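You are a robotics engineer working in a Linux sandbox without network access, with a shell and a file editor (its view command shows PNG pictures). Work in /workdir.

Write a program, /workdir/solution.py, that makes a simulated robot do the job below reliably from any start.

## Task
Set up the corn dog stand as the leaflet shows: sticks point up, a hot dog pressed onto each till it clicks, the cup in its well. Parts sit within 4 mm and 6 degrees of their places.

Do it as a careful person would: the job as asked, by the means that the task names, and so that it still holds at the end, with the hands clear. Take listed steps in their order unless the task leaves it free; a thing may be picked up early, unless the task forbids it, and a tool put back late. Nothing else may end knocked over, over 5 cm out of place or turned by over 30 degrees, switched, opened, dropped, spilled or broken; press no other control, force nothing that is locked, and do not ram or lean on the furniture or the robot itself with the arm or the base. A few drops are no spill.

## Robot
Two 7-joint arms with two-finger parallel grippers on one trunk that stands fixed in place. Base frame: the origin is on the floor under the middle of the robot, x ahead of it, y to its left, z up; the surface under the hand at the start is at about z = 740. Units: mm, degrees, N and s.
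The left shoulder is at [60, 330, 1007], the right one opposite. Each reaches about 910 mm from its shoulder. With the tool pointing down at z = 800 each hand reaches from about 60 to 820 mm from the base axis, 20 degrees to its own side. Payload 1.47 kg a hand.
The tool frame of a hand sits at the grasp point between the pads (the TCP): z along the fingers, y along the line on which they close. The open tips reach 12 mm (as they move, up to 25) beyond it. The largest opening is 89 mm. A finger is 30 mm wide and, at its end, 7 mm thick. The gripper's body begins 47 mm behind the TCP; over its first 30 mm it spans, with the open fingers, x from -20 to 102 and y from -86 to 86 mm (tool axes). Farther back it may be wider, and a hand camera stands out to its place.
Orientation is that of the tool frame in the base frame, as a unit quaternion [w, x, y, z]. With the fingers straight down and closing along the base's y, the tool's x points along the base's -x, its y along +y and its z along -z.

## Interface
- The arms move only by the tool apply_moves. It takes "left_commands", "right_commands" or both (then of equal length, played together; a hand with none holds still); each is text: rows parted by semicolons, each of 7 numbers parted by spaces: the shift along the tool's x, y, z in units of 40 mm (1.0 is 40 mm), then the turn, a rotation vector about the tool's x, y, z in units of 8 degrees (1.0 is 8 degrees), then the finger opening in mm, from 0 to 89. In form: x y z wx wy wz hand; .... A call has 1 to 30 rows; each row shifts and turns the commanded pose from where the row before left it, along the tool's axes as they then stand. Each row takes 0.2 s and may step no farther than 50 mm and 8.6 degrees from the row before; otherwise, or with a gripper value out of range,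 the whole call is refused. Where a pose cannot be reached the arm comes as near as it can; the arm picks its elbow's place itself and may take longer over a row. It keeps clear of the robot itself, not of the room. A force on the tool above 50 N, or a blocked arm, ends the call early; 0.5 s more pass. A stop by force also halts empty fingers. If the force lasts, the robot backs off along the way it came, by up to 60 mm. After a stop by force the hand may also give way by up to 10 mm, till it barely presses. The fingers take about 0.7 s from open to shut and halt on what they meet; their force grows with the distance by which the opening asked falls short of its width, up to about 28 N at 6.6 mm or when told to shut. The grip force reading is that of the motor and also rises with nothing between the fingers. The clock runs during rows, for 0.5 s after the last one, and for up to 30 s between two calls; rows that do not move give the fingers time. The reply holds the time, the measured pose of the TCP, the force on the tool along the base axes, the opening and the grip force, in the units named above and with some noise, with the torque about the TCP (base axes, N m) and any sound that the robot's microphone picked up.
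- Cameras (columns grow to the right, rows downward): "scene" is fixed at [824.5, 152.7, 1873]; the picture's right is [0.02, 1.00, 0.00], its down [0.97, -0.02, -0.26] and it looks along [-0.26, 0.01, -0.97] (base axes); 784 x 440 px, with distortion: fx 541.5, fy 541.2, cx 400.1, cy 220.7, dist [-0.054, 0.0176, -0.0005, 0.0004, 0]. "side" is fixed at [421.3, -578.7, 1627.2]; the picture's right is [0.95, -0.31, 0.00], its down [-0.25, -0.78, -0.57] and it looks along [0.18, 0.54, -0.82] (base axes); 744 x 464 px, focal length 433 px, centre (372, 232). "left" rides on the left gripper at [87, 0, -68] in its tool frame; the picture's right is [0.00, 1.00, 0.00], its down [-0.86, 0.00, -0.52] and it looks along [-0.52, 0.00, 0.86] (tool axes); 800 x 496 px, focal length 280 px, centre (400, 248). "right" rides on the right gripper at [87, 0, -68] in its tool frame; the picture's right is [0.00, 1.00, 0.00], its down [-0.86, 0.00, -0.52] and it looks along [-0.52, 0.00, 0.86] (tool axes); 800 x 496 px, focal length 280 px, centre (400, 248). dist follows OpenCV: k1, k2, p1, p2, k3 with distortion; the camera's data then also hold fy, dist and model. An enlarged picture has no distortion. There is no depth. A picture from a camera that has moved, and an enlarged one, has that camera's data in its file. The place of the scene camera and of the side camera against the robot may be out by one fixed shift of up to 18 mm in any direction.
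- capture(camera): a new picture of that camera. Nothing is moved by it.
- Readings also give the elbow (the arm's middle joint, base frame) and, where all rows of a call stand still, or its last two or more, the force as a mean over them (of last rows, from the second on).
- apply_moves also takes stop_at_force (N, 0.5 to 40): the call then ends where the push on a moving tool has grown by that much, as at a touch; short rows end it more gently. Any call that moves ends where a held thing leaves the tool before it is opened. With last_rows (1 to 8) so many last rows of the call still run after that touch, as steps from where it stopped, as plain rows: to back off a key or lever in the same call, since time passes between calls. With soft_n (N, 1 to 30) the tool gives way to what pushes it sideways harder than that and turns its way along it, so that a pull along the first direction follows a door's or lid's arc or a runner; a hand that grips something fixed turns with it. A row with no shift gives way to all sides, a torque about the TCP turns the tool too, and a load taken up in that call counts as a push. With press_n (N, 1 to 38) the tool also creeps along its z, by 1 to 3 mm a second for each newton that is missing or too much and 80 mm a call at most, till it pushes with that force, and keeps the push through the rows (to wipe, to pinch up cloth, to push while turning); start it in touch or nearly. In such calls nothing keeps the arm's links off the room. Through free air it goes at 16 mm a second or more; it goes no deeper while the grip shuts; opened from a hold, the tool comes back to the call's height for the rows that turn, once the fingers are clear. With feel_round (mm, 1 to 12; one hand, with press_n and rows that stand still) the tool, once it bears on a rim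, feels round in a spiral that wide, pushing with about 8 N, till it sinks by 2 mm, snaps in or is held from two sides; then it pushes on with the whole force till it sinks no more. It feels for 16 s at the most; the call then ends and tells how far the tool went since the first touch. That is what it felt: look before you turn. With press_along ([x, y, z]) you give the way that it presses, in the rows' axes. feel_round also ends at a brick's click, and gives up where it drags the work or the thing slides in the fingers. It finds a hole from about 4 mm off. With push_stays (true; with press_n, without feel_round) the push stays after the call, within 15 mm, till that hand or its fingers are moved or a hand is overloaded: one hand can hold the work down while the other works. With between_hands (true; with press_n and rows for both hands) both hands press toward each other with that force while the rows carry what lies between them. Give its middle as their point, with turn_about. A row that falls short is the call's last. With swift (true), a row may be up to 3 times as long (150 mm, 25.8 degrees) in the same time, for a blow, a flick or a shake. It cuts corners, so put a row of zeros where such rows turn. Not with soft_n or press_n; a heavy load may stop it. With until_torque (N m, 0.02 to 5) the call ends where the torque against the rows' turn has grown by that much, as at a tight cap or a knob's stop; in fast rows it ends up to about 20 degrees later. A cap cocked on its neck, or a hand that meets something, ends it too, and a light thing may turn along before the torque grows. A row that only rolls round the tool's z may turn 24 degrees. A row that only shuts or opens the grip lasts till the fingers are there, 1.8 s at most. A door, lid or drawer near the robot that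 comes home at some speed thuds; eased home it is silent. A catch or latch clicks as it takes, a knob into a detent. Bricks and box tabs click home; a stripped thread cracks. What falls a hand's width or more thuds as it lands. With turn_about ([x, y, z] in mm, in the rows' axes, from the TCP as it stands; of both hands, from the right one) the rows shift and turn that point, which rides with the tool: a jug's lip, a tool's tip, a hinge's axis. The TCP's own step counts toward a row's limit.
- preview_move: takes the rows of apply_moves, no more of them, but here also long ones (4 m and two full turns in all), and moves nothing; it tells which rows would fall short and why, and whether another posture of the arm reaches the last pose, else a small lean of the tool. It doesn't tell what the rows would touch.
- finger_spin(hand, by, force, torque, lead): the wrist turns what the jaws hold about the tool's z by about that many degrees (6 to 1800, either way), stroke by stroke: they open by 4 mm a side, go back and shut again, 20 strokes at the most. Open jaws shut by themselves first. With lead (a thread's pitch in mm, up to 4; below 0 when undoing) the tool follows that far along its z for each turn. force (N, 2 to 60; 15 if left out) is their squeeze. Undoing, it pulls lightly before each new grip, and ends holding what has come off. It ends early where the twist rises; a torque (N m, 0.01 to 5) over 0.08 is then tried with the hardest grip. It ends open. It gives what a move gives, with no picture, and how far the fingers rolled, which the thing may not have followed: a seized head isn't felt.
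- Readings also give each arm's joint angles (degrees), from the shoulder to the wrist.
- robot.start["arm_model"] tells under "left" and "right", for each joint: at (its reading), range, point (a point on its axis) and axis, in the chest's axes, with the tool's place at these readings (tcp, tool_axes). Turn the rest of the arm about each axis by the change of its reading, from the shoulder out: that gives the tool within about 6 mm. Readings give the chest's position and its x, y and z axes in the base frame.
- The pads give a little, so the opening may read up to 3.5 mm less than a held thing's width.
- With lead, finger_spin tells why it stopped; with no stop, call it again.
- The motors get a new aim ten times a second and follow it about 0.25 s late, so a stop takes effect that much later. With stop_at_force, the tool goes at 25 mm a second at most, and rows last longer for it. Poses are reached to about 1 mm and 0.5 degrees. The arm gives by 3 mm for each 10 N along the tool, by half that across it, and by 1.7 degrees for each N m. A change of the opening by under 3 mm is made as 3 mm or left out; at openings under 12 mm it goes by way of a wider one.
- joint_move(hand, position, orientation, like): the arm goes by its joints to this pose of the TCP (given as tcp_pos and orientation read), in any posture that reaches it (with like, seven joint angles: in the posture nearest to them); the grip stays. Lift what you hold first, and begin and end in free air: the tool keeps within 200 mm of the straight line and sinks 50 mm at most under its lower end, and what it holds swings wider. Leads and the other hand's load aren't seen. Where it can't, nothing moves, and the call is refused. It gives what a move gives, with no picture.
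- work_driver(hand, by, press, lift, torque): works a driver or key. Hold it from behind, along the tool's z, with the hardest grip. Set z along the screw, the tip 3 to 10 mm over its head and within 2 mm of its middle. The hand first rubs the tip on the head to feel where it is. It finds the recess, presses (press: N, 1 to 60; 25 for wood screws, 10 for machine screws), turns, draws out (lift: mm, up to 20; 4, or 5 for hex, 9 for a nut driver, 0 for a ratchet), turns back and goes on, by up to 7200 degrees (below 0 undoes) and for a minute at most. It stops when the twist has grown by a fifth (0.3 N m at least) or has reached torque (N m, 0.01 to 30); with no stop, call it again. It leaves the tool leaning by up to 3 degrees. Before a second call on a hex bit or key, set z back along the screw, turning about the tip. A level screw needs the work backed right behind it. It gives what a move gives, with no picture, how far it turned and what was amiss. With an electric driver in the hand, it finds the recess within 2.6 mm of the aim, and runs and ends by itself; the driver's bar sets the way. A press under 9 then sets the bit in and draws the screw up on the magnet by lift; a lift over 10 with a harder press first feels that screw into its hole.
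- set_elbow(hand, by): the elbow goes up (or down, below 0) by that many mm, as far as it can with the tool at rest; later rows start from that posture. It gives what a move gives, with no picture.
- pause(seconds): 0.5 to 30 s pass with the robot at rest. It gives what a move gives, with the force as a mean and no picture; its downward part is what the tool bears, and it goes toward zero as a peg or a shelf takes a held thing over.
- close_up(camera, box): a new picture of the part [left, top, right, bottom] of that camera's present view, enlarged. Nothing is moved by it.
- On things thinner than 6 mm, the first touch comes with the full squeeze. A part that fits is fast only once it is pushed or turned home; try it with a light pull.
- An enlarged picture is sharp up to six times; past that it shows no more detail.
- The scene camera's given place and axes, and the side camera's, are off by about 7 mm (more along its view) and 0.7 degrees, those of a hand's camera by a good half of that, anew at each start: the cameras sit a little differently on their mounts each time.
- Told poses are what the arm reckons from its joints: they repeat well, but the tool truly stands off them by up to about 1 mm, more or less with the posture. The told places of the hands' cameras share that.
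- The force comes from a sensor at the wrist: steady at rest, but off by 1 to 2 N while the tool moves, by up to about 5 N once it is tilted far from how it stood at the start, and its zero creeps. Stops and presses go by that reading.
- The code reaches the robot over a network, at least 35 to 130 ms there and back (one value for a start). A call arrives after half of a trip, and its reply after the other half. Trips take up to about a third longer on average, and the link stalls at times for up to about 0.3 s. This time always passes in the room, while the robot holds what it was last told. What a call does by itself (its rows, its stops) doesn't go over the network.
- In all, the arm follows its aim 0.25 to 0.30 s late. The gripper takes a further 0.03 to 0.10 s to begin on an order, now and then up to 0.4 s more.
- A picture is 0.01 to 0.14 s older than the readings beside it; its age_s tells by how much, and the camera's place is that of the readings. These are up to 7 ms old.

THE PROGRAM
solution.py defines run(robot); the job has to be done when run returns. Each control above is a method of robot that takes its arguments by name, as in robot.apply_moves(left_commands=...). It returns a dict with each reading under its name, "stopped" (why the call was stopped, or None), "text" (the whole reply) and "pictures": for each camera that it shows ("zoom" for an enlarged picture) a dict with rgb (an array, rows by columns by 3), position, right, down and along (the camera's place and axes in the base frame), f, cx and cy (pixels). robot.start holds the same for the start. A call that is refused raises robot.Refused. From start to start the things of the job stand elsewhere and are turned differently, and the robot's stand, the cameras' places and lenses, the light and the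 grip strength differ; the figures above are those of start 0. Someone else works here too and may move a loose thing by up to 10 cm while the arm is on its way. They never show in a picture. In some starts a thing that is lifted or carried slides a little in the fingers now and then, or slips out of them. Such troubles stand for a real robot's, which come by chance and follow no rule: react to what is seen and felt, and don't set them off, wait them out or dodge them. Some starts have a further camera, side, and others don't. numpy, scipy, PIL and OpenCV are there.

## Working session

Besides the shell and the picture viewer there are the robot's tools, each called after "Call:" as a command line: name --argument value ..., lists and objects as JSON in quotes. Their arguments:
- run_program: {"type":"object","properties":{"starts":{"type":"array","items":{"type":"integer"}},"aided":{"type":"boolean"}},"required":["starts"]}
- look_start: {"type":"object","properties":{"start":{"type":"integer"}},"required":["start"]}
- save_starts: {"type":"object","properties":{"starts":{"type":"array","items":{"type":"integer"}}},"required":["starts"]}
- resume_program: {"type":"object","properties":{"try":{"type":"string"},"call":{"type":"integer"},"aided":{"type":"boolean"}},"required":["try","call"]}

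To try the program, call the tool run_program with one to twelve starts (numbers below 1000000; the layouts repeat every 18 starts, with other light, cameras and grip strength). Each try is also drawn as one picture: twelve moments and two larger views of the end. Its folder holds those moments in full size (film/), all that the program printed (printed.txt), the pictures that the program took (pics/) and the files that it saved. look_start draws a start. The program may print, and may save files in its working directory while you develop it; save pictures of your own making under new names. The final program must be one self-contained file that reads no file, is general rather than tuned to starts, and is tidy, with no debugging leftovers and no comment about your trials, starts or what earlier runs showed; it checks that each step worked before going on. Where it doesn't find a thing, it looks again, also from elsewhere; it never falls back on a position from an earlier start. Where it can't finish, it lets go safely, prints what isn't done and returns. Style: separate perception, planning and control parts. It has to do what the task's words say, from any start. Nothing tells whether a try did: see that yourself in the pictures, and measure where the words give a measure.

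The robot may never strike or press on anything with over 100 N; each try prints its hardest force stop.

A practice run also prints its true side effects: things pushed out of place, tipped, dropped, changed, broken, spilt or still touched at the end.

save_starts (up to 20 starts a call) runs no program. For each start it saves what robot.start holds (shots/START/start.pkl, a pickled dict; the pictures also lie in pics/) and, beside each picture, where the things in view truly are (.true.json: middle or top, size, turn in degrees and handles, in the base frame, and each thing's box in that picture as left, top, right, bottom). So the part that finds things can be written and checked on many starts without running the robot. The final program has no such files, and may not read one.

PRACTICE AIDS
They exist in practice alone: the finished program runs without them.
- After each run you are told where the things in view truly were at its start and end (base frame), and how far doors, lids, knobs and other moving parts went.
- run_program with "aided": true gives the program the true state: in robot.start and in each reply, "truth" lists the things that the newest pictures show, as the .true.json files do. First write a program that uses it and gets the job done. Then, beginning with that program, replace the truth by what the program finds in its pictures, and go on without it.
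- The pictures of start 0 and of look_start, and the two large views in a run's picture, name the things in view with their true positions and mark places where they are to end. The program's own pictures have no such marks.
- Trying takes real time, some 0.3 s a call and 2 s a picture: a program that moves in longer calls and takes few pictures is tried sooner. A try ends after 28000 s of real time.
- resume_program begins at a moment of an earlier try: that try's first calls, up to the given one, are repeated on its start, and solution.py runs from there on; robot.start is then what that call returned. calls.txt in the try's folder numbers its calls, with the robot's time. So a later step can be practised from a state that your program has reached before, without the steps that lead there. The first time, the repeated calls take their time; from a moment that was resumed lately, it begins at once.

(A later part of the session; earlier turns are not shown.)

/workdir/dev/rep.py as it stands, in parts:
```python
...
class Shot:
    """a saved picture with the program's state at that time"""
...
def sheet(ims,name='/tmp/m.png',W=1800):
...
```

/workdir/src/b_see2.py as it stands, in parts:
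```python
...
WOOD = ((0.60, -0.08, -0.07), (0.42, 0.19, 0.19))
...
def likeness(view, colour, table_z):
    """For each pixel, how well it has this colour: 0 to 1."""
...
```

Call:
run_program --starts '[100,101,102,103,104,105,106,107,108]'

```text
start 100: the program ran to its end; ended at 547 s after 313 calls; force stops 0; side effects: none; picture: runs/019_start100/film.png
truly, at the start (base frame, mm): skewer block middle [495.0, 134.0, 758.0], turned -13.0 degrees; pointed stick middle [417.0, 421.0, 761.0], turned -176.0 degrees; pointed stick middle [460.0, 424.0, 761.0], turned -176.0 degrees; pointed stick middle [502.0, 428.0, 761.0], turned -176.0 degrees; pointed stick middle [545.0, 431.0, 761.0], turned -176.0 degrees; pointed stick middle [588.0, 434.0, 761.0], turned -176.0 degrees; pointed stick middle [631.0, 437.0, 761.0], turned -176.0 degrees; dipping cup middle [701.0, -282.0, 805.0], turned -106.0 degrees; hot dog middle [391.0, -258.0, 760.0], turned -170.0 degrees; hot dog middle [433.0, -252.0, 760.0], turned -170.0 degrees; hot dog middle [476.0, -247.0, 760.0], turned -170.0 degrees; hot dog middle [519.0, -241.0, 760.0], turned -170.0 degrees; hot dog middle [561.0, -236.0, 760.0], turned -170.0 degrees; hot dog middle [604.0, -231.0, 760.0], turned -170.0 degrees; ribbed board middle [497.0, -244.0, 750.0], turned -83.0 degrees; stick rest middle [524.0, 429.0, 751.0], turned -86.0 degrees
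truly, at the end (base frame, mm): skewer block middle [495.0, 134.0, 758.0], turned -13.0 degrees; pointed stick middle [569.0, 119.0, 821.0], turned -96.0 degrees; pointed stick middle [524.0, 130.0, 821.0], turned -89.0 degrees; pointed stick middle [478.0, 136.0, 821.0], turned -84.0 degrees; pointed stick middle [433.0, 146.0, 821.0], turned -96.0 degrees; pointed stick middle [387.0, 159.0, 821.0], turned 56.0 degrees; pointed stick middle [342.0, 170.0, 821.0], turned 68.0 degrees; dipping cup middle [628.0, 102.0, 817.0], turned 50.0 degrees; hot dog middle [570.0, 122.0, 895.0], turned 67.0 degrees; hot dog middle [524.0, 132.0, 895.0], turned 77.0 degrees; hot dog middle [478.0, 133.0, 895.0], turned 78.0 degrees; hot dog middle [432.0, 144.0, 895.0], turned 26.0 degrees; hot dog middle [385.0, 159.0, 895.0], turned 7.0 degrees; hot dog middle [340.0, 171.0, 895.0], turned 9.0 degrees; muffin middle [375.0, -780.0, 756.0], turned -40.0 degrees; muffin middle [460.0, -770.0, 756.0], turned 10.0 degrees
32 Setback: the block isn't seen alike from all sides.
541 stand [3.8 3.4 4.2 5.1 4.5 4.9] 13
541 The stand is set up.

start 101: the program ran to its end; ended at 533 s after 304 calls; force stops 0; side effects: none; picture: runs/019_start101/film.png
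truly, at the start (base frame, mm): skewer block middle [504.0, -53.0, 758.0], turned 71.0 degrees; pointed stick middle [459.0, 279.0, 761.0], turned -174.0 degrees; pointed stick middle [502.0, 284.0, 761.0], turned -174.0 degrees; pointed stick middle [545.0, 288.0, 761.0], turned -174.0 degrees; pointed stick middle [587.0, 293.0, 761.0], turned -174.0 degrees; pointed stick middle [630.0, 298.0, 761.0], turned -174.0 degrees; pointed stick middle [673.0, 303.0, 761.0], turned -174.0 degrees; dipping cup middle [656.0, -39.0, 805.0], turned -93.0 degrees; hot dog middle [570.0, -348.0, 760.0], turned -180.0 degrees; hot dog middle [613.0, -349.0, 760.0], turned -180.0 degrees; hot dog middle [656.0, -351.0, 760.0], turned -180.0 degrees; hot dog middle [699.0, -352.0, 760.0], turned -180.0 degrees; hot dog middle [742.0, -354.0, 760.0], turned -180.0 degrees; hot dog middle [785.0, -355.0, 760.0], turned -180.0 degrees; ribbed board middle [677.0, -352.0, 750.0], turned -92.0 degrees; stick rest middle [566.0, 291.0, 751.0], turned -84.0 degrees
truly, at the end (base frame, mm): skewer block middle [504.0, -53.0, 758.0], turned 71.0 degrees; pointed stick middle [454.0, -198.0, 821.0], turned -114.0 degrees; pointed stick middle [469.0, -154.0, 821.0], turned -126.0 degrees; pointed stick middle [484.0, -111.0, 821.0], turned -121.0 degrees; pointed stick middle [497.0, -68.0, 821.0], turned -120.0 degrees; pointed stick middle [511.0, -26.0, 821.0], turned -116.0 degrees; pointed stick middle [527.0, 18.0, 821.0], turned -120.0 degrees; dipping cup middle [549.0, 77.0, 817.0], turned 108.0 degrees; hot dog middle [524.0, 19.0, 895.0], turned -19.0 degrees; hot dog middle [509.0, -26.0, 895.0], turned -8.0 degrees; hot dog middle [495.0, -67.0, 895.0], turned -8.0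 degrees; hot dog middle [483.0, -108.0, 895.0], turned -18.0 degrees; hot dog middle [468.0, -152.0, 895.0], turned 115.0 degrees; hot dog middle [454.0, -195.0, 895.0], turned 114.0 degrees; muffin middle [425.0, -880.0, 756.0], turned -40.0 degrees; muffin middle [510.0, -870.0, 756.0], turned 10.0 degrees
524 stand [4.2 4.4 4.8 4.  5.  4.5] 13
524 The stand is set up.

start 102: the program ran to its end; ended at 572 s after 326 calls; force stops 0; side effects: none; picture: runs/019_start102/film.png
truly, at the start (base frame, mm): skewer block middle [496.0, 46.0, 758.0], turned 54.0 degrees; pointed stick middle [370.0, 393.0, 761.0], turned 172.0 degrees; pointed stick middle [413.0, 387.0, 761.0], turned 172.0 degrees; pointed stick middle [455.0, 381.0, 761.0], turned 172.0 degrees; pointed stick middle [498.0, 374.0, 761.0], turned 172.0 degrees; pointed stick middle [541.0, 368.0, 761.0], turned 172.0 degrees; pointed stick middle [583.0, 362.0, 761.0], turned 172.0 degrees; dipping cup middle [688.0, 74.0, 805.0], turned 1.0 degrees; hot dog middle [379.0, -222.0, 760.0], turned 156.0 degrees; hot dog middle [417.0, -242.0, 760.0], turned 156.0 degrees; hot dog middle [455.0, -261.0, 760.0], turned 156.0 degrees; hot dog middle [494.0, -280.0, 760.0], turned 156.0 degrees; hot dog middle [532.0, -300.0, 760.0], turned 156.0 degrees; hot dog middle [571.0, -319.0, 760.0], turned 156.0 degrees; ribbed board middle [475.0, -271.0, 750.0], turned -117.0 degrees; stick rest middle [477.0, 378.0, 751.0], turned -98.0 degrees
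truly, at the end (base frame, mm): skewer block middle [496.0, 46.0, 758.0], turned 54.0 degrees; pointed stick middle [404.0, -80.0, 821.0], turned -108.0 degrees; pointed stick middle [538.0, 105.0, 821.0], turned -79.0 degrees; pointed stick middle [434.0, -44.0, 821.0], turned -110.0 degrees; pointed stick middle [514.0, 71.0, 821.0], turned -5.0 degrees; pointed stick middle [460.0, -7.0, 821.0], turned -58.0 degrees; pointed stick middle [485.0, 30.0, 821.0], turned -46.0 degrees; dipping cup middle [575.0, 158.0, 817.0], turned -44.0 degrees; hot dog middle [536.0, 103.0, 895.0], turned 73.0 degrees; hot dog middle [515.0, 73.0, 895.0], turned 4.0 degrees; hot dog middle [485.0, 27.0, 895.0], turned 94.0 degrees; hot dog middle [462.0, -8.0, 895.0], turned 112.0 degrees; hot dog middle [436.0, -45.0, 895.0], turned 114.0 degrees; hot dog middle [404.0, -81.0, 895.0], turned -25.0 degrees; muffin middle [375.0, -830.0, 756.0], turned -40.0 degrees; muffin middle [460.0, -820.0, 756.0], turned 10.0 degrees
566 stand [2.  4.2 4.1 4.9 4.7 5. ] 13
566 The stand is set up.

start 103: the program ran to its end; ended at 756 s after 427 calls; force stops 0; side effects: none; picture: runs/019_start103/film.png
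truly, at the start (base frame, mm): skewer block middle [531.0, 1.0, 758.0], turned -105.0 degrees; pointed stick middle [447.0, 317.0, 761.0], turned 179.0 degrees; pointed stick middle [490.0, 317.0, 761.0], turned 179.0 degrees; pointed stick middle [533.0, 316.0, 761.0], turned 179.0 degrees; pointed stick middle [576.0, 316.0, 761.0], turned 179.0 degrees; pointed stick middle [619.0, 315.0, 761.0], turned 179.0 degrees; pointed stick middle [662.0, 315.0, 761.0], turned 179.0 degrees; dipping cup middle [777.0, -210.0, 805.0], turned -133.0 degrees; hot dog middle [382.0, -278.0, 760.0], turned 180.0 degrees; hot dog middle [425.0, -280.0, 760.0], turned 180.0 degrees; hot dog middle [468.0, -282.0, 760.0], turned 180.0 degrees; hot dog middle [511.0, -284.0, 760.0], turned 180.0 degrees; hot dog middle [554.0, -285.0, 760.0], turned 180.0 degrees; hot dog middle [597.0, -287.0, 760.0], turned 180.0 degrees; ribbed board middle [490.0, -283.0, 750.0], turned -93.0 degrees; stick rest middle [555.0, 316.0, 751.0], turned -91.0 degrees
truly, at the end (base frame, mm): skewer block middle [531.0, 1.0, 758.0], turned -105.0 degrees; pointed stick middle [511.0, -71.0, 821.0], turned -111.0 degrees; pointed stick middle [522.0, -26.0, 821.0], turned -94.0 degrees; pointed stick middle [534.0, 19.0, 821.0], turned -101.0 degrees; pointed stick middle [546.0, 63.0, 821.0], turned -104.0 degrees; pointed stick middle [561.0, 107.0, 821.0], turned -114.0 degrees; pointed stick middle [573.0, 152.0, 821.0], turned -115.0 degrees; dipping cup middle [496.0, -132.0, 817.0], turned -46.0 degrees; hot dog middle [576.0, 153.0, 895.0], turned 7.0 degrees; hot dog middle [564.0, 107.0, 895.0], turned 16.0 degrees; hot dog middle [544.0, 65.0, 895.0], turned 7.0 degrees; hot dog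 middle [532.0, 20.0, 895.0], turned -102.0 degrees; hot dog middle [520.0, -24.0, 895.0], turned 4.0 degrees; hot dog middle [510.0, -70.0, 895.0], turned -11.0 degrees; muffin middle [375.0, -830.0, 756.0], turned -40.0 degrees; muffin middle [460.0, -820.0, 756.0], turned 10.0 degrees
102 Setback: the stick isn't in the fingers.
284 Setback: the stick isn't in the fingers.
449 Setback: the right arm was stopped on its way (stopped (right hand): the held thing left the tool; the command
496 SHOVE hot dog right [ 483.3 -187.5  750.8] [-28.3   6.2   0. ] [-30.2   6.6 -95.1]
747 stand [5.1 5.2 4.5 4.6 4.6 2.7] 13
747 The stand is set up.

start 104: the program ran to its end; ended at 147 s after 77 calls; force stops 0; side effects: none; picture: runs/019_start104/film.png
truly, at the start (base frame, mm): skewer block middle [593.0, -104.0, 758.0], turned -89.0 degrees; pointed stick middle [637.0, 171.0, 761.0], turned -176.0 degrees; pointed stick middle [680.0, 174.0, 761.0], turned -176.0 degrees; pointed stick middle [723.0, 177.0, 761.0], turned -176.0 degrees; pointed stick middle [766.0, 179.0, 761.0], turned -176.0 degrees; pointed stick middle [809.0, 182.0, 761.0], turned -176.0 degrees; pointed stick middle [852.0, 185.0, 761.0], turned -176.0 degrees; dipping cup middle [857.0, -226.0, 805.0], turned -169.0 degrees; hot dog middle [501.0, -409.0, 760.0], turned 177.0 degrees; hot dog middle [544.0, -413.0, 760.0], turned 177.0 degrees; hot dog middle [587.0, -417.0, 760.0], turned 177.0 degrees; hot dog middle [629.0, -421.0, 760.0], turned 177.0 degrees; hot dog middle [672.0, -425.0, 760.0], turned 177.0 degrees; hot dog middle [715.0, -428.0, 760.0], turned 177.0 degrees
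truly, at the end (base frame, mm): skewer block middle [593.0, -104.0, 758.0], turned -89.0 degrees; pointed stick middle [637.0, 171.0, 761.0], turned -176.0 degrees; pointed stick middle [680.0, 174.0, 761.0], turned -176.0 degrees; pointed stick middle [723.0, 177.0, 761.0], turned -176.0 degrees; pointed stick middle [766.0, 179.0, 761.0], turned -176.0 degrees; pointed stick middle [809.0, 182.0, 761.0], turned -176.0 degrees; pointed stick middle [852.0, 185.0, 761.0], turned -176.0 degrees; dipping cup middle [857.0, -226.0, 805.0], turned -169.0 degrees; hot dog middle [501.0, -409.0, 760.0], turned 177.0 degrees; hot dog middle [544.0, -413.0, 760.0], turned 177.0 degrees; hot dog middle [587.0, -417.0, 760.0], turned 177.0 degrees; hot dog middle [629.0, -421.0, 760.0], turned 177.0 degrees; hot dog middle [672.0, -425.0, 760.0], turned 177.0 degrees; hot dog middle [715.0, -428.0, 760.0], turned 177.0 degrees
36 Setback: the right hand has nowhere to look from.
56 Setback: the right hand has nowhere to look from.
76 Setback: the right hand has nowhere to look from.
96 Setback: the right hand has nowhere to look from.
118 Setback: the right hand has nowhere to look from.
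140 Setback: the right hand has nowhere to look from.
140 Not finished: a step failed again and again. Not set in: 6 stick(s), 6 hot dog(s), 1 cup(s); not pressed home:

start 105: the program ran to its end; ended at 704 s after 376 calls; force stops 0; side effects: none; picture: runs/019_start105/film.png
truly, at the start (base frame, mm): skewer block middle [616.0, 3.0, 758.0], turned 66.0 degrees; pointed stick middle [550.0, 336.0, 761.0], turned 175.0 degrees; pointed stick middle [593.0, 332.0, 761.0], turned 175.0 degrees; pointed stick middle [635.0, 328.0, 761.0], turned 175.0 degrees; pointed stick middle [678.0, 324.0, 761.0], turned 175.0 degrees; pointed stick middle [721.0, 320.0, 761.0], turned 175.0 degrees; pointed stick middle [764.0, 316.0, 761.0], turned 175.0 degrees; dipping cup middle [805.0, 73.0, 805.0], turned -142.0 degrees; hot dog middle [587.0, -412.0, 760.0], turned -147.0 degrees; hot dog middle [624.0, -390.0, 760.0], turned -147.0 degrees; hot dog middle [661.0, -368.0, 760.0], turned -147.0 degrees; hot dog middle [698.0, -346.0, 760.0], turned -147.0 degrees; hot dog middle [735.0, -324.0, 760.0], turned -147.0 degrees; hot dog middle [772.0, -303.0, 760.0], turned -147.0 degrees; stick rest middle [657.0, 326.0, 751.0], turned -95.0 degrees
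truly, at the end (base frame, mm): skewer block middle [616.0, 3.0, 758.0], turned 66.0 degrees; pointed stick middle [554.0, -136.0, 821.0], turned -92.0 degrees; pointed stick middle [574.0, -96.0, 821.0], turned -95.0 degrees; pointed stick middle [593.0, -54.0, 821.0], turned -92.0 degrees; pointed stick middle [612.0, -12.0, 821.0], turned -94.0 degrees; pointed stick middle [629.0, 32.0, 821.0], turned -98.0 degrees; pointed stick middle [645.0, 71.0, 821.0], turned -98.0 degrees; dipping cup middle [673.0, 129.0, 817.0], turned 168.0 degrees; hot dog middle [643.0, 70.0, 895.0], turned 47.0 degrees; hot dog middle [630.0, 34.0, 895.0], turned 10.0 degrees; hot dog middle [614.0, -12.0, 895.0], turned -19.0 degrees; hot dog middle [596.0, -54.0, 895.0], turned -15.0 degrees; hot dog middle [576.0, -95.0, 895.0], turned -23.0 degrees; hot dog middle [555.0, -134.0, 895.0], turned -34.0 degrees; muffin middle [525.0, -880.0, 756.0], turned -40.0 degrees
386 Setback: the hot dog doesn't go in.
419 stand [1.6] 7
696 stand [4.6 4.6 5.  4.8 4.6 4.8] 13
696 The stand is set up.

start 106: the program ran to its end; ended at 355 s after 216 calls; force stops 0; side effects: none; picture: runs/019_start106/film.png
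truly, at the start (base frame, mm): skewer block middle [604.0, 85.0, 758.0], turned 88.0 degrees; pointed stick middle [466.0, 363.0, 761.0], turned -162.0 degrees; pointed stick middle [507.0, 376.0, 761.0], turned -162.0 degrees; pointed stick middle [548.0, 389.0, 761.0], turned -162.0 degrees; pointed stick middle [589.0, 402.0, 761.0], turned -162.0 degrees; pointed stick middle [630.0, 415.0, 761.0], turned -162.0 degrees; pointed stick middle [671.0, 427.0, 761.0], turned -162.0 degrees; dipping cup middle [712.0, 91.0, 805.0], turned -176.0 degrees; hot dog middle [426.0, -186.0, 760.0], turned 175.0 degrees; hot dog middle [468.0, -191.0, 760.0], turned 175.0 degrees; hot dog middle [511.0, -196.0, 760.0], turned 175.0 degrees; hot dog middle [554.0, -202.0, 760.0], turned 175.0 degrees; hot dog middle [596.0, -207.0, 760.0], turned 175.0 degrees; hot dog middle [639.0, -212.0, 760.0], turned 175.0 degrees; ribbed board middle [532.0, -199.0, 750.0], turned -97.0 degrees; stick rest middle [568.0, 395.0, 751.0], turned -73.0 degrees
truly, at the end (base frame, mm): skewer block middle [604.0, 85.0, 758.0], turned 88.0 degrees; pointed stick middle [466.0, 363.0, 761.0], turned -162.0 degrees; pointed stick middle [507.0, 376.0, 761.0], turned -162.0 degrees; pointed stick middle [548.0, 389.0, 761.0], turned -162.0 degrees; pointed stick middle [589.0, 402.0, 761.0], turned -162.0 degrees; pointed stick middle [630.0, 415.0, 761.0], turned -162.0 degrees; pointed stick middle [671.0, 427.0, 761.0], turned -162.0 degrees; dipping cup middle [712.0, 91.0, 805.0], turned -176.0 degrees; hot dog middle [426.0, -186.0, 760.0], turned 175.0 degrees; hot dog middle [468.0, -191.0, 760.0], turned 175.0 degrees; hot dog middle [511.0, -196.0, 760.0], turned 175.0 degrees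; hot dog middle [554.0, -202.0, 760.0], turned 175.0 degrees; hot dog middle [596.0, -207.0, 760.0], turned 175.0 degrees; hot dog middle [639.0, -212.0, 760.0], turned 175.0 degrees; muffin middle [425.0, -780.0, 756.0], turned -40.0 degrees; muffin middle [510.0, -770.0, 756.0], turned 10.0 degrees
48 Setback: the block isn't seen alike from all sides.
108 Setback: the block isn't seen alike from all sides.
167 Setback: the block isn't seen alike from all sides.
225 Setback: the block isn't seen alike from all sides.
287 Setback: the block isn't seen alike from all sides.
350 Setback: the block isn't seen alike from all sides.
350 Not finished: a step failed again and again. Not set in: 6 stick(s), 6 hot dog(s), 1 cup(s); not pressed home:

start 107: the program ran to its end; ended at 528 s after 307 calls; force stops 0; side effects: none; picture: runs/019_start107/film.png
truly, at the start (base frame, mm): skewer block middle [463.0, -120.0, 758.0], turned -98.0 degrees; pointed stick middle [434.0, 214.0, 761.0], turned -179.0 degrees; pointed stick middle [477.0, 214.0, 761.0], turned -179.0 degrees; pointed stick middle [520.0, 214.0, 761.0], turned -179.0 degrees; pointed stick middle [563.0, 215.0, 761.0], turned -179.0 degrees; pointed stick middle [606.0, 215.0, 761.0], turned -179.0 degrees; pointed stick middle [649.0, 216.0, 761.0], turned -179.0 degrees; dipping cup middle [591.0, -187.0, 805.0], turned -31.0 degrees; hot dog middle [437.0, -395.0, 760.0], turned -178.0 degrees; hot dog middle [480.0, -395.0, 760.0], turned -178.0 degrees; hot dog middle [523.0, -395.0, 760.0], turned -178.0 degrees; hot dog middle [566.0, -395.0, 760.0], turned -178.0 degrees; hot dog middle [609.0, -395.0, 760.0], turned -178.0 degrees; hot dog middle [652.0, -395.0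, 760.0], turned -178.0 degrees; ribbed board middle [545.0, -395.0, 750.0], turned -90.0 degrees; stick rest middle [541.0, 215.0, 751.0], turned -89.0 degrees
truly, at the end (base frame, mm): skewer block middle [463.0, -120.0, 758.0], turned -98.0 degrees; pointed stick middle [455.0, -194.0, 821.0], turned -102.0 degrees; pointed stick middle [458.0, -147.0, 821.0], turned -123.0 degrees; pointed stick middle [466.0, -101.0, 821.0], turned -126.0 degrees; pointed stick middle [469.0, -58.0, 821.0], turned -133.0 degrees; pointed stick middle [479.0, -11.0, 821.0], turned -128.0 degrees; pointed stick middle [486.0, 34.0, 821.0], turned -131.0 degrees; dipping cup middle [445.0, -257.0, 817.0], turned -64.0 degrees; hot dog middle [488.0, 36.0, 895.0], turned 63.0 degrees; hot dog middle [481.0, -10.0, 895.0], turned -8.0 degrees; hot dog middle [466.0, -58.0, 895.0], turned 61.0 degrees; hot dog middle [466.0, -99.0, 895.0], turned 122.0 degrees; hot dog middle [458.0, -145.0, 895.0], turned 132.0 degrees; hot dog middle [458.0, -194.0, 895.0], turned 162.0 degrees; ribbed board middle [544.0, -395.0, 750.0], turned -90.0 degrees
522 stand [4.5 4.6 5.1 4.4 3.7 5.5] 13
522 The stand is set up.

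start 108: the program ran to its end; ended at 571 s after 325 calls; force stops 0; side effects: none; picture: runs/019_start108/film.png
truly, at the start (base frame, mm): skewer block middle [615.0, 90.0, 758.0], turned -15.0 degrees; pointed stick middle [577.0, 349.0, 761.0], turned 170.0 degrees; pointed stick middle [619.0, 342.0, 761.0], turned 170.0 degrees; pointed stick middle [661.0, 334.0, 761.0], turned 170.0 degrees; pointed stick middle [703.0, 326.0, 761.0], turned 170.0 degrees; pointed stick middle [746.0, 318.0, 761.0], turned 170.0 degrees; pointed stick middle [788.0, 310.0, 761.0], turned 170.0 degrees; dipping cup middle [485.0, -142.0, 805.0], turned 123.0 degrees; hot dog middle [466.0, -344.0, 760.0], turned -165.0 degrees; hot dog middle [508.0, -334.0, 760.0], turned -165.0 degrees; hot dog middle [550.0, -325.0, 760.0], turned -165.0 degrees; hot dog middle [592.0, -315.0, 760.0], turned -165.0 degrees; hot dog middle [633.0, -306.0, 760.0], turned -165.0 degrees; hot dog middle [675.0, -296.0, 760.0], turned -165.0 degrees; ribbed board middle [571.0, -320.0, 750.0], turned -77.0 degrees
truly, at the end (base frame, mm): skewer block middle [615.0, 90.0, 758.0], turned -15.0 degrees; pointed stick middle [688.0, 72.0, 821.0], turned -74.0 degrees; pointed stick middle [645.0, 83.0, 821.0], turned -76.0 degrees; pointed stick middle [601.0, 95.0, 821.0], turned -81.0 degrees; pointed stick middle [555.0, 109.0, 821.0], turned -85.0 degrees; pointed stick middle [509.0, 118.0, 821.0], turned -92.0 degrees; pointed stick middle [465.0, 133.0, 821.0], turned -93.0 degrees; dipping cup middle [747.0, 54.0, 817.0], turned -72.0 degrees; hot dog middle [689.0, 75.0, 895.0], turned 36.0 degrees; hot dog middle [647.0, 85.0, 895.0], turned 5.0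 degrees; hot dog middle [604.0, 96.0, 895.0], turned 63.0 degrees; hot dog middle [557.0, 110.0, 895.0], turned 25.0 degrees; hot dog middle [507.0, 116.0, 895.0], turned 23.0 degrees; hot dog middle [463.0, 135.0, 895.0], turned -34.0 degrees; muffin middle [475.0, -830.0, 756.0], turned -40.0 degrees; muffin middle [560.0, -820.0, 756.0], turned 10.0 degrees
566 stand [5.  4.7 4.1 4.5 4.2 4.6] 13
566 The stand is set up.
```

```bash
cd /workdir && grep -v " J \| fingers" runs/019_start104/log.txt | head -40 | cut -c1-170 | sed 's/  */ /g'; echo; grep -v " J \| fingers\|PIC" runs/019_start106/log.txt | head -34 | cut -c1-170 | sed 's/  */ /g'; echo;  grep -v " J \| fingers\|PIC" runs/019_start100/log.txt | head -22 | cut -c1-170 | sed 's/  */ /g'
```

```text
 3 PIC 001_overviews scene
 . find_leaflet [894. -84. 740.] 0.0 
 . find_block None 
 . find_tray [734. 186. 740.] 3.0 
 . find_tray [ 592. -414. 740.] 174.0 
 4 PIC 002_overviews side
 . find_block [ 596. -107.4 776. ] -88.9 
 6 PIC 003_calibrate right
 9 PIC 004_calibrate right
 12 PIC 005_calibrate right
 14 PIC 006_calibrate right
 . calibrate_on_fingers [ 80.9 1.8 -62.9] 89.8 | 0.96 
 . find_block None 
 . calibrate_on_block [ 81.3 2. -62.4] 89.8 | [ 592.7 -104.2 775.6] -88.4 | 0.99 
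 . calibrate_on_block [ 81.3 2. -62.5] 89.8 | [ 592.7 -104.1 775.5] 91.6 | 0.69 
 . calibrate_on_block [ 81.3 2. -62.4] 89.8 | [ 592.7 -104.2 776. ] -88.4 | 0.99 
 16 PIC 007_rods_on_tray right
 . find_tray [ 602. -422. 740.] 174.0 
 . measure_tray [ 608.2 -418.7 740. ] 175.1 
 . measure_lying hot dog mid [ 586.3 -415.4 760. ] ax [ 5. 57. -0.] g1.00 69/74 11/11 11/11 0/0 v[-0.3 0.2 0.7 -0.9 -0. 0.1] 
 . foot_evidence 0.00 
 18 PIC 008_with_foot_first right
 . foot_evidence -0.45 
 20 PIC 009_with_foot_first right
 . foot_evidence -2.00 
 . measure_lying hot dog mid [ 586.2 -417.1 759.8] ax [ -5. -57. 0.] g1.00 68/74 11/11 11/11 0/0 v[-0.2 0. 1.8 -0. 0. 0.1] 
 . measure_lying hot dog mid [ 629.3 -419.1 759.9] ax [ 5. 57. -0.] g1.00 71/74 11/11 10/11 0/0 v[-0.4 -0.2 -1.1 1.1 -0. 0.1] 
 . foot_evidence 0.00 
 . foot_evidence -0.45 
 . foot_evidence -2.00 
 . measure_lying hot dog mid [ 629.2 -420.9 759.8] ax [ -5. -57. 0.] g1.00 73/74 11/11 11/11 0/0 v[-0.1 -0. 1.8 0. 0. 0.1] 
 . measure_lying hot dog mid [ 543.4 -411.6 760. ] ax [ 5. 57. -0.] g1.00 72/74 11/11 11/11 0/0 v[-0.3 1. -1.5 -0.9 -0. 0.1] 
 . foot_evidence 0.00 
 . foot_evidence -0.45 
 . foot_evidence -2.00 
 . measure_lying hot dog mid [ 543.2 -413.4 759.8] ax [ -5. -57. 0.] g1.00 74/74 11/11 11/11 0/0 v[-0.1 0. 1.7 0. 0. 0.1] 
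 . measure_lying hot dog mid [ 670.5 -423.3 760.6] ax [ 5. 57. -0.] g1.11 69/74 10/11 8/11 0/0 v[ 0.3 -3. 2.3 0.7 -0. 11.3] 
 . foot_evidence 0.00 
 . foot_evidence -0.45 
 . foot_evidence -2.00 

 . find_leaflet [806. 74. 740.] 6.0 
 . find_block None 
 . find_tray [592. 398. 740.] 18.0 
 . find_tray [ 562. -196. 740.] 174.0 
 . find_block None 
 . find_block None 
 . find_block None 
 . find_block None 
 . find_block None 
 . find_block [ 524.4 -586. 776. ] 0.4 
 . calibrate_on_fingers [ 83.9 -0.4 -61. ] 90.4 | 0.97 
 . find_block None 
 . calibrate_on_block [ 83.9 -0.5 -61. ] 90.3 | [ 522.6 -580.9 786.2] -0.0 | 0.38 
 . calibrate_on_block [ 83.9 -0.8 -61. ] 90.3 | [ 521.5 -580.7 784.6] 180.0 | 0.39 
Setback: the block isn't seen alike from all sides.
 . find_leaflet [802. 72. 740.] 6.0 
 . find_block None 
 . find_tray [592. 398. 740.] 18.0 
 . find_tray [ 562. -196. 740.] 174.0 
 . find_block None 
 . find_block None 
 . find_block None 
 . find_block None 
 . find_block None 
 . find_block [ 525.1 -587.4 776. ] 0.5 
 . find_leaflet [800. 72. 740.] 6.0 
 . find_block None 
 . find_tray [592. 398. 740.] 18.0 
 . find_tray [ 562. -196. 740.] 174.0 
 . find_block None 
 . find_block None 
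 . find_block None 
 . find_block None 
 . find_block None 

 . find_leaflet [756. 84. 740.] -6.0 
 . find_block [516.7 128.1 776. ] -13.8 
 . find_tray [550. 420. 740.] 3.0 
 . find_tray [ 512. -248. 740.] 6.0 
 . calibrate_on_fingers [ 88.9 3.4 -72. ] 89.8 | 1.00 
 . find_block [592.7 109.5 776. ] 166.9 
 . calibrate_on_block [ 88.8 3.9 -72.1] 89.9 | [595. 110.3 775.8] 167.1 | 0.60 
 . calibrate_on_block [ 89. 3.9 -71.9] 89.9 | [591.5 111.1 775.6] -12.9 | 0.59 
 . calibrate_on_block [ 88.8 3.8 -72.1] 89.9 | [595. 110.3 776. ] 167.1 | 0.61 
Setback: the block isn't seen alike from all sides.
 . find_leaflet [756. 84. 740.] -6.0 
 . find_block [516.7 128.1 776. ] -13.8 
 . find_tray [550. 420. 740.] 3.0 
 . find_tray [ 512. -248. 740.] 6.0 
 . find_leaflet [756. 84. 740.] -6.0 
 . find_block [516.7 128.1 776. ] -13.8 
 . find_tray [550. 420. 740.] 3.0 
 . find_tray [ 512. -248. 740.] 6.0 
 . calibrate_on_fingers [ 88.9 3.4 -72. ] 89.8 | 1.00 
 . find_block [495.1 133.2 776. ] -13.1 
 . calibrate_on_block [ 88.9 3.7 -71.9] 89.9 | [495. 133.4 775.7] -13.0 | 0.99 
 . calibrate_on_block [ 88.9 3.7 -71.9] 89.9 | [495.1 133.4 775.8] 167.0 | 0.71 
```

```bash
cd /workdir && cat src/b_see2.py
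```

```text
# ---- finding things anywhere on the table, by their colours and shapes ----------------

# Middle and half range of brightness, red against green, and blue against both, all as
# logarithms and taken against the table's own.
WOOD = ((0.60, -0.08, -0.07), (0.42, 0.19, 0.19))
PALE_WOOD = ((0.70, -0.14, 0.02), (0.50, 0.19, 0.25))
BLUE = ((0.10, -0.60, 0.85), (0.70, 0.38, 0.45))
WHITE = ((0.70, -0.19, 0.25), (0.58, 0.16, 0.17))
RED = ((-0.15, 0.48, -0.45), (0.70, 0.28, 0.40))
GREY = ((0.00, -0.22, 0.30), (1.40, 0.15, 0.20))

CELL = 2.0
TABLE_GRID = np.stack(np.meshgrid(np.arange(260.0, 1060.0, CELL), np.arange(-660.0, 660.0, CELL),
                                  indexing="ij"), -1)


def at_height(places, z):
    return np.concatenate([places, np.full_like(places[..., :1], z)], -1)


def tints_of(rgb):
    red, green, blue = cv2.split(np.log(rgb + np.float32(8.0)))
    return cv2.merge([(red + green + blue) / 3, red - green, blue - (red + green) / 2])


def likeness(view, colour, table_z):
    """For each pixel, how well it has this colour: 0 to 1."""
    tints = tints_of(cv2.GaussianBlur(view.rgb, (0, 0), 0.6))
    table = at_height(TABLE_GRID[70:280:4, 100:-100:4].reshape(-1, 2), table_z)
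    table = table[view.sees(table)]
    table_tint = np.median(sample(tints, view.project(table)) if len(table) else tints.reshape(-1, 3), 0)
    off = ((tints - table_tint - np.float32(colour[0])) / np.float32(colour[1])) ** 2
    return np.exp(-(off * off).sum(2))


def standing_out(view, width):
    """For each pixel, how plainly it belongs to something narrower than so many pixels: 0 to 1."""
    ground = cv2.medianBlur(view.rgb.astype(np.uint8), 2 * int(np.clip(1.5 * width, 3, 30)) + 1)
    off = (tints_of(cv2.GaussianBlur(view.rgb, (0, 0), 0.8)) - tints_of(ground)) / np.float32([0.16, 0.045, 0.09])
    return 1.0 - np.exp(-(off * off).sum(2))


def rod_likeness(view, kind, table_z):
    """For each pixel, how much it looks like a stick, which may lie on wood, or like a hot dog: 0 to 1."""
    if kind is HOT_DOG:
        return likeness(view, RED, table_z)
    width = 2 * kind.radius * view.focal[0] / max(view.pose.p[2] - table_z - 20.0, 50.0)
    return likeness(view, PALE_WOOD, table_z) * standing_out(view, width)


class TopView:
    """A picture of one value per pixel, laid onto a level plane over the table."""

    BORDER = 150        # cells; templates reach no farther

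    def __init__(self, view, image, z):
        laid = sample(image * view.open, view.project(at_height(TABLE_GRID, z)))
        self.cells = np.pad(laid, self.BORDER)

    def mean(self, template, yaw=0.0):
        """For each place, the mean value at the template's points, with it laid there at this yaw."""
        rows, columns = TABLE_GRID.shape[:2]
        offsets = np.rint(template @ turn(UP * yaw)[:2, :2].T / CELL).astype(int) + self.BORDER
        total = np.zeros((rows, columns), np.float32)
        for i, j in offsets:
            total += self.cells[i:i + rows, j:j + columns]
        return total / len(offsets)


def lattice(xs, ys):
    return np.array([(x, y) for x in xs for y in ys], float)


def frame_points(length, width, along=8, across=3):
    """Points round a rectangle."""
    x, y = length / 2, width / 2
    return np.vstack([lattice(np.linspace(-x, x, along), (-y, y)),
                      lattice((-x, x), np.linspace(-y, y, across + 2)[1:-1])])


def best_places(score_at, yaws, count=1, footprint=(60.0, 60.0)):
    """The highest peaks of score_at(yaw) over places and yaws, as (score, x, y, yaw), best first."""
    best = np.full(TABLE_GRID.shape[:2], -np.inf, np.float32)
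    best_yaw = np.zeros_like(best)
    for yaw in yaws:
        score = score_at(yaw)
        best_yaw[score > best] = yaw
        best = np.maximum(best, score)
    peaks = []
    for _ in range(count):
        cell = np.unravel_index(best.argmax(), best.shape)
        peaks.append((float(best[cell]), *TABLE_GRID[cell], float(best_yaw[cell])))
        offsets = (TABLE_GRID - TABLE_GRID[cell]) @ turn(UP * best_yaw[cell])[:2, :2]
        best[(np.abs(offsets) < footprint).all(2)] = -np.inf
    return peaks


def find_block(view, table_z):
    """The block's pose, or None."""
    length, width, height = BLOCK_SIZE
    z = table_z + height
    wood = TopView(view, likeness(view, WOOD, table_z), z)
    inside, outside = frame_points(length - 14, width - 14), frame_points(length + 50, width + 50)
    (score, x, y, yaw), = best_places(lambda yaw: wood.mean(inside, yaw) - wood.mean(outside, yaw),
                                      np.radians(np.arange(0, 180, 3)))
    if score < 0.5:
        return None
    fits = []
    for guess in (flat_pose(x, y, z, yaw), flat_pose(x, y, z, yaw + np.pi)):
        fit = fit_outline([view], lambda values, _: block_outline(slid(guess, values), view.pose.p, []),
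                          [8, 8, 12, 0.05], (6, 3, 2))
        fits.append((fit.merit(), slid(guess, fit.values * [1, 1, 0, 1])))
    return max(fits, key=lambda fit: fit[0])[1]


def find_tray(view, tray, table_z):
    """The tray's pose, or None."""
    colours = {STICK_REST: (BLUE,), RIBBED_BOARD: (WHITE, RED)}[tray]
    own = TopView(view, sum(likeness(view, colour, table_z) for colour in colours).clip(0, 1),
                  table_z + tray.plate)
    inside = frame_points(tray.length - 12, tray.width - 12, 12, 4)
    outside = frame_points(tray.length + 36, tray.width + 36, 12, 4)
    (score, x, y, yaw), = best_places(lambda yaw: own.mean(inside, yaw) - own.mean(outside, yaw),
                                      np.radians(np.arange(0, 180, 3)))
    return flat_pose(x, y, table_z, yaw) if score > 0.5 else None


def find_leaflet(view, table_z):
    """The leaflet's pose, or None. It faces the robot and leans away from it."""
    white = likeness(view, WHITE, table_z)
    strips = []
    for share, sign in ((-0.07, -1), (0.06, 1), (0.5, 1), (0.94, 1), (1.07, -1)):
        x, y = share * LEAFLET_DEPTH, LEAFLET_WIDTH / 2
        layer = TopView(view, white, table_z + share * LEAFLET_HEIGHT)
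        strips.append((layer, lattice([x], np.linspace(12 - y, y - 12, 8)), sign / (2.5 + sign / 2)))
        if sign > 0:
            strips += [(layer, lattice([x], (12 - y, y - 12)), 0.2), (layer, lattice([x], (-y - 14, y + 14)), -0.2)]
    (score, x, y, yaw), = best_places(
        lambda yaw: sum(weight * layer.mean(points, yaw) for layer, points, weight in strips),
        np.radians(np.arange(-45, 46, 3)))
    return flat_pose(x, y, table_z, yaw) if score > 0.6 else None


def find_rods(view, kind, table_z, z, count=9):
    """Sticks or hot dogs that lie at about this height, as (score, part); either end may be the foot."""
    top = TopView(view, rod_likeness(view, kind, table_z), z)
    half, flank = kind.length / 2, kind.radius + 5.0
    stretches = [np.linspace(6 - half, -4, 7), np.linspace(4, half - 6, 7)]
    beyond = np.array([-14.0, -7.0, 7.0, 14.0]) + [-half, -half, half, half]
    core = (-0.6 * kind.radius, 0.6 * kind.radius) if kind is HOT_DOG else (0.0,)

    def ridge(xs, yaw):
        flanks = [top.mean(lattice(xs, [y]), yaw) for y in (-flank, flank)]
        return top.mean(lattice(xs, core), yaw) - np.maximum(*flanks)

    def score_at(yaw):
        return np.minimum(*(ridge(xs, yaw) for xs in stretches)) - 0.6 * ridge(beyond, yaw).clip(0)

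    peaks = best_places(score_at, np.radians(np.arange(0, 180, 2)), count, (half, kind.radius + 7.0))
    return [(score, Part(kind, np.array([x, y, z]) - half * heading(yaw), heading(yaw)))
            for score, x, y, yaw in peaks if score > 0.15]


def find_cups(view, table_z, count=3):
    """Where the standing cup may be, as (score, part): its mouth is a disc of plain grey."""
    grey = likeness(view, GREY, table_z)
    dark_grey = grey * (1 - likeness(view, WHITE, table_z))
    plain, dark = (TopView(view, image, table_z + CUP.length) for image in (grey, dark_grey))
    disc = np.vstack([radius * circle(count) for radius, count in ((8, 4), (17, 10), (25, 16))])
    score = (0.5 * plain.mean(disc) + 0.5 * dark.mean(25 * circle(24))
             - 0.7 * dark.mean(37 * circle(24)) - 0.3 * plain.mean(37 * circle(24)))
    return [(score, Part(CUP, np.array([x, y, table_z]), UP))
            for score, x, y, _ in best_places(lambda _: score, [0.0], count, (40.0, 40.0)) if score > 0.25]
```

```bash
cd /workdir && ls shots | wc -l; ls shots | tr '\n' ' '; ls dev /tmp/*.py | tr '\n' ' '; grep -v " J \| fingers" runs/019_start104/log.txt | grep -B6 -m1 Setback | cut -c1-170; cat > /tmp/t.py <<'E'
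exec(open('/workdir/dev/rep.py').read())
ims=[]
for run,n in (('019_start106',1),('019_start104',1),('019_start104',3),('019_start100',2),('019_start106',3)):
    s=Shot(run,n); L=likeness(s.view,WOOD,740); im=s.view.rgb.astype(np.uint8); k=0.75
    ims+=[cv2.resize(im,None,fx=k,fy=k),cv2.resize(np.repeat((L*255).astype(np.uint8)[...,None],3,2),None,fx=k,fy=k)]
sheet(ims,W=1210)
E
OMP_NUM_THREADS=1 python /tmp/t.py
```

```text
18
0 1 10 11 12 13 14 15 16 17 2 3 4 5 6 7 8 9 /tmp/a.py /tmp/b.py /tmp/c.py /tmp/c1.py /tmp/c2.py /tmp/c3.py /tmp/e.py /tmp/off.py /tmp/pa.py /tmp/pc.py /tmp/ps.py /tmp/pt.py /tmp/res.py /tmp/st.py /tmp/t.py  dev: aided1.py all.py base.py brief.sh drop.py ed.py grid.py kin.py lib.py log.py mkresume.py mont.py p1.py p2.py p3.py p4.py p4x.py p5.py p6.py p7.py plantest.py reach.py rep.py t1.py t2.py t3.py t4.py t5.py t6.py t7.py truth.py x1.py         . measure_lying hot dog mid [ 500.  -409.6  760. ] ax [ -5. -57.   0.] g0.98  74/74 11/11 11/11 0/0 v[-0.1  0.   1.9  0.   0.  -0.1] 
        . measure_lying hot dog mid [ 715.7 -426.6  760.1] ax [ 5. 57.  0.] g0.97  72/74 11/11 10/11 0/0 v[-0.2 -3.  -0.9 -1.   0.  -2.9] 
        . foot_evidence 0.00  
        . foot_evidence -0.45  
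        . foot_evidence -2.00  
        . measure_lying hot dog mid [ 715.5 -428.3  760.1] ax [ -5. -57.  -0.] g0.97  74/74 11/11 11/11 0/0 v[ 0.   0.   1.7  0.  -0.  -0.2] 
Setback: the right hand has nowhere to look from.
```

View /tmp/m.png

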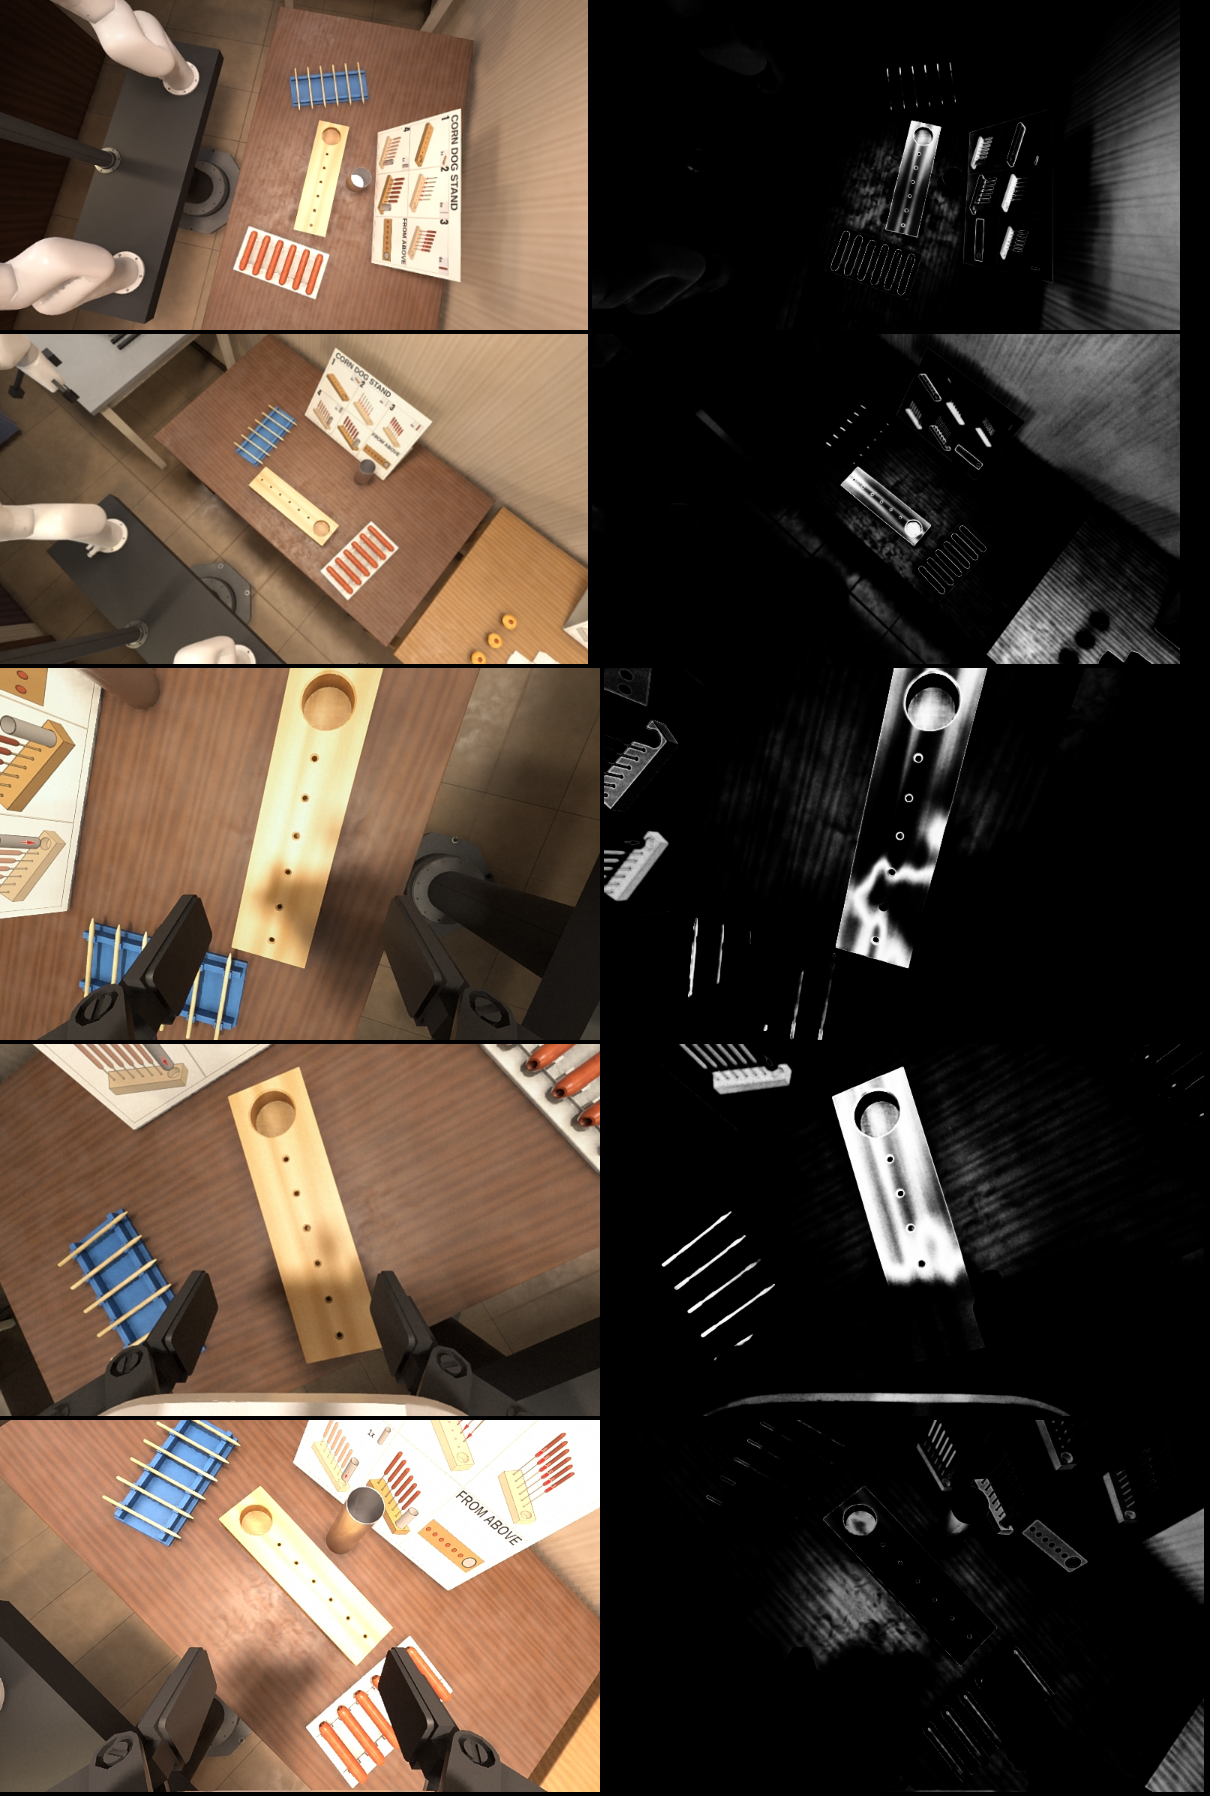

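Call:
save_starts --starts '[200,201,202,203,204,205,206,207,208,209,210,211,212,213,214,215,216,217,218,219]'

```text
shots/200: start.pkl, pics/000_scene.true.json, pics/000_right.true.json, pics/000_left.true.json, pics/000_side.true.json
shots/201: start.pkl, pics/000_scene.true.json, pics/000_right.true.json, pics/000_left.true.json, pics/000_side.true.json
shots/202: start.pkl, pics/000_scene.true.json, pics/000_right.true.json, pics/000_left.true.json, pics/000_side.true.json
shots/203: start.pkl, pics/000_scene.true.json, pics/000_right.true.json, pics/000_left.true.json, pics/000_side.true.json
shots/204: start.pkl, pics/000_scene.true.json, pics/000_right.true.json, pics/000_left.true.json, pics/000_side.true.json
shots/205: start.pkl, pics/000_scene.true.json, pics/000_right.true.json, pics/000_left.true.json, pics/000_side.true.json
shots/206: start.pkl, pics/000_scene.true.json, pics/000_right.true.json, pics/000_left.true.json, pics/000_side.true.json
shots/207: start.pkl, pics/000_scene.true.json, pics/000_right.true.json, pics/000_left.true.json, pics/000_side.true.json
shots/208: start.pkl, pics/000_scene.true.json, pics/000_right.true.json, pics/000_left.true.json, pics/000_side.true.json
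shots/209: start.pkl, pics/000_scene.true.json, pics/000_right.true.json, pics/000_left.true.json, pics/000_side.true.json
shots/210: start.pkl, pics/000_scene.true.json, pics/000_right.true.json, pics/000_left.true.json, pics/000_side.true.json
shots/211: start.pkl, pics/000_scene.true.json, pics/000_right.true.json, pics/000_left.true.json, pics/000_side.true.json
shots/212: start.pkl, pics/000_scene.true.json, pics/000_right.true.json, pics/000_left.true.json, pics/000_side.true.json
shots/213: start.pkl, pics/000_scene.true.json, pics/000_right.true.json, pics/000_left.true.json, pics/000_side.true.json
shots/214: start.pkl, pics/000_scene.true.json, pics/000_right.true.json, pics/000_left.true.json, pics/000_side.true.json
shots/215: start.pkl, pics/000_scene.true.json, pics/000_right.true.json, pics/000_left.true.json, pics/000_side.true.json
shots/216: start.pkl, pics/000_scene.true.json, pics/000_right.true.json, pics/000_left.true.json, pics/000_side.true.json
shots/217: start.pkl, pics/000_scene.true.json, pics/000_right.true.json, pics/000_left.true.json, pics/000_side.true.json
shots/218: start.pkl, pics/000_scene.true.json, pics/000_right.true.json, pics/000_left.true.json, pics/000_side.true.json
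shots/219: start.pkl, pics/000_scene.true.json, pics/000_right.true.json, pics/000_left.true.json, pics/000_side.true.json
```

Call:
save_starts --starts '[220,221,222,223,224,225,226,227,228,229,230,231,232,233,234,235,236,237,238,239]'

```text
shots/220: start.pkl, pics/000_scene.true.json, pics/000_right.true.json, pics/000_left.true.json, pics/000_side.true.json
shots/221: start.pkl, pics/000_scene.true.json, pics/000_right.true.json, pics/000_left.true.json, pics/000_side.true.json
shots/222: start.pkl, pics/000_scene.true.json, pics/000_right.true.json, pics/000_left.true.json, pics/000_side.true.json
shots/223: start.pkl, pics/000_scene.true.json, pics/000_right.true.json, pics/000_left.true.json, pics/000_side.true.json
shots/224: start.pkl, pics/000_scene.true.json, pics/000_right.true.json, pics/000_left.true.json, pics/000_side.true.json
shots/225: start.pkl, pics/000_scene.true.json, pics/000_right.true.json, pics/000_left.true.json, pics/000_side.true.json
shots/226: start.pkl, pics/000_scene.true.json, pics/000_right.true.json, pics/000_left.true.json, pics/000_side.true.json
shots/227: start.pkl, pics/000_scene.true.json, pics/000_right.true.json, pics/000_left.true.json, pics/000_side.true.json
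shots/228: start.pkl, pics/000_scene.true.json, pics/000_right.true.json, pics/000_left.true.json, pics/000_side.true.json
shots/229: start.pkl, pics/000_scene.true.json, pics/000_right.true.json, pics/000_left.true.json, pics/000_side.true.json
shots/230: start.pkl, pics/000_scene.true.json, pics/000_right.true.json, pics/000_left.true.json, pics/000_side.true.json
shots/231: start.pkl, pics/000_scene.true.json, pics/000_right.true.json, pics/000_left.true.json, pics/000_side.true.json
shots/232: start.pkl, pics/000_scene.true.json, pics/000_right.true.json, pics/000_left.true.json, pics/000_side.true.json
shots/233: start.pkl, pics/000_scene.true.json, pics/000_right.true.json, pics/000_left.true.json, pics/000_side.true.json
shots/234: start.pkl, pics/000_scene.true.json, pics/000_right.true.json, pics/000_left.true.json, pics/000_side.true.json
shots/235: start.pkl, pics/000_scene.true.json, pics/000_right.true.json, pics/000_left.true.json, pics/000_side.true.json
shots/236: start.pkl, pics/000_scene.true.json, pics/000_right.true.json, pics/000_left.true.json, pics/000_side.true.json
shots/237: start.pkl, pics/000_scene.true.json, pics/000_right.true.json, pics/000_left.true.json, pics/000_side.true.json
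shots/238: start.pkl, pics/000_scene.true.json, pics/000_right.true.json, pics/000_left.true.json, pics/000_side.true.json
shots/239: start.pkl, pics/000_scene.true.json, pics/000_right.true.json, pics/000_left.true.json, pics/000_side.true.json
```

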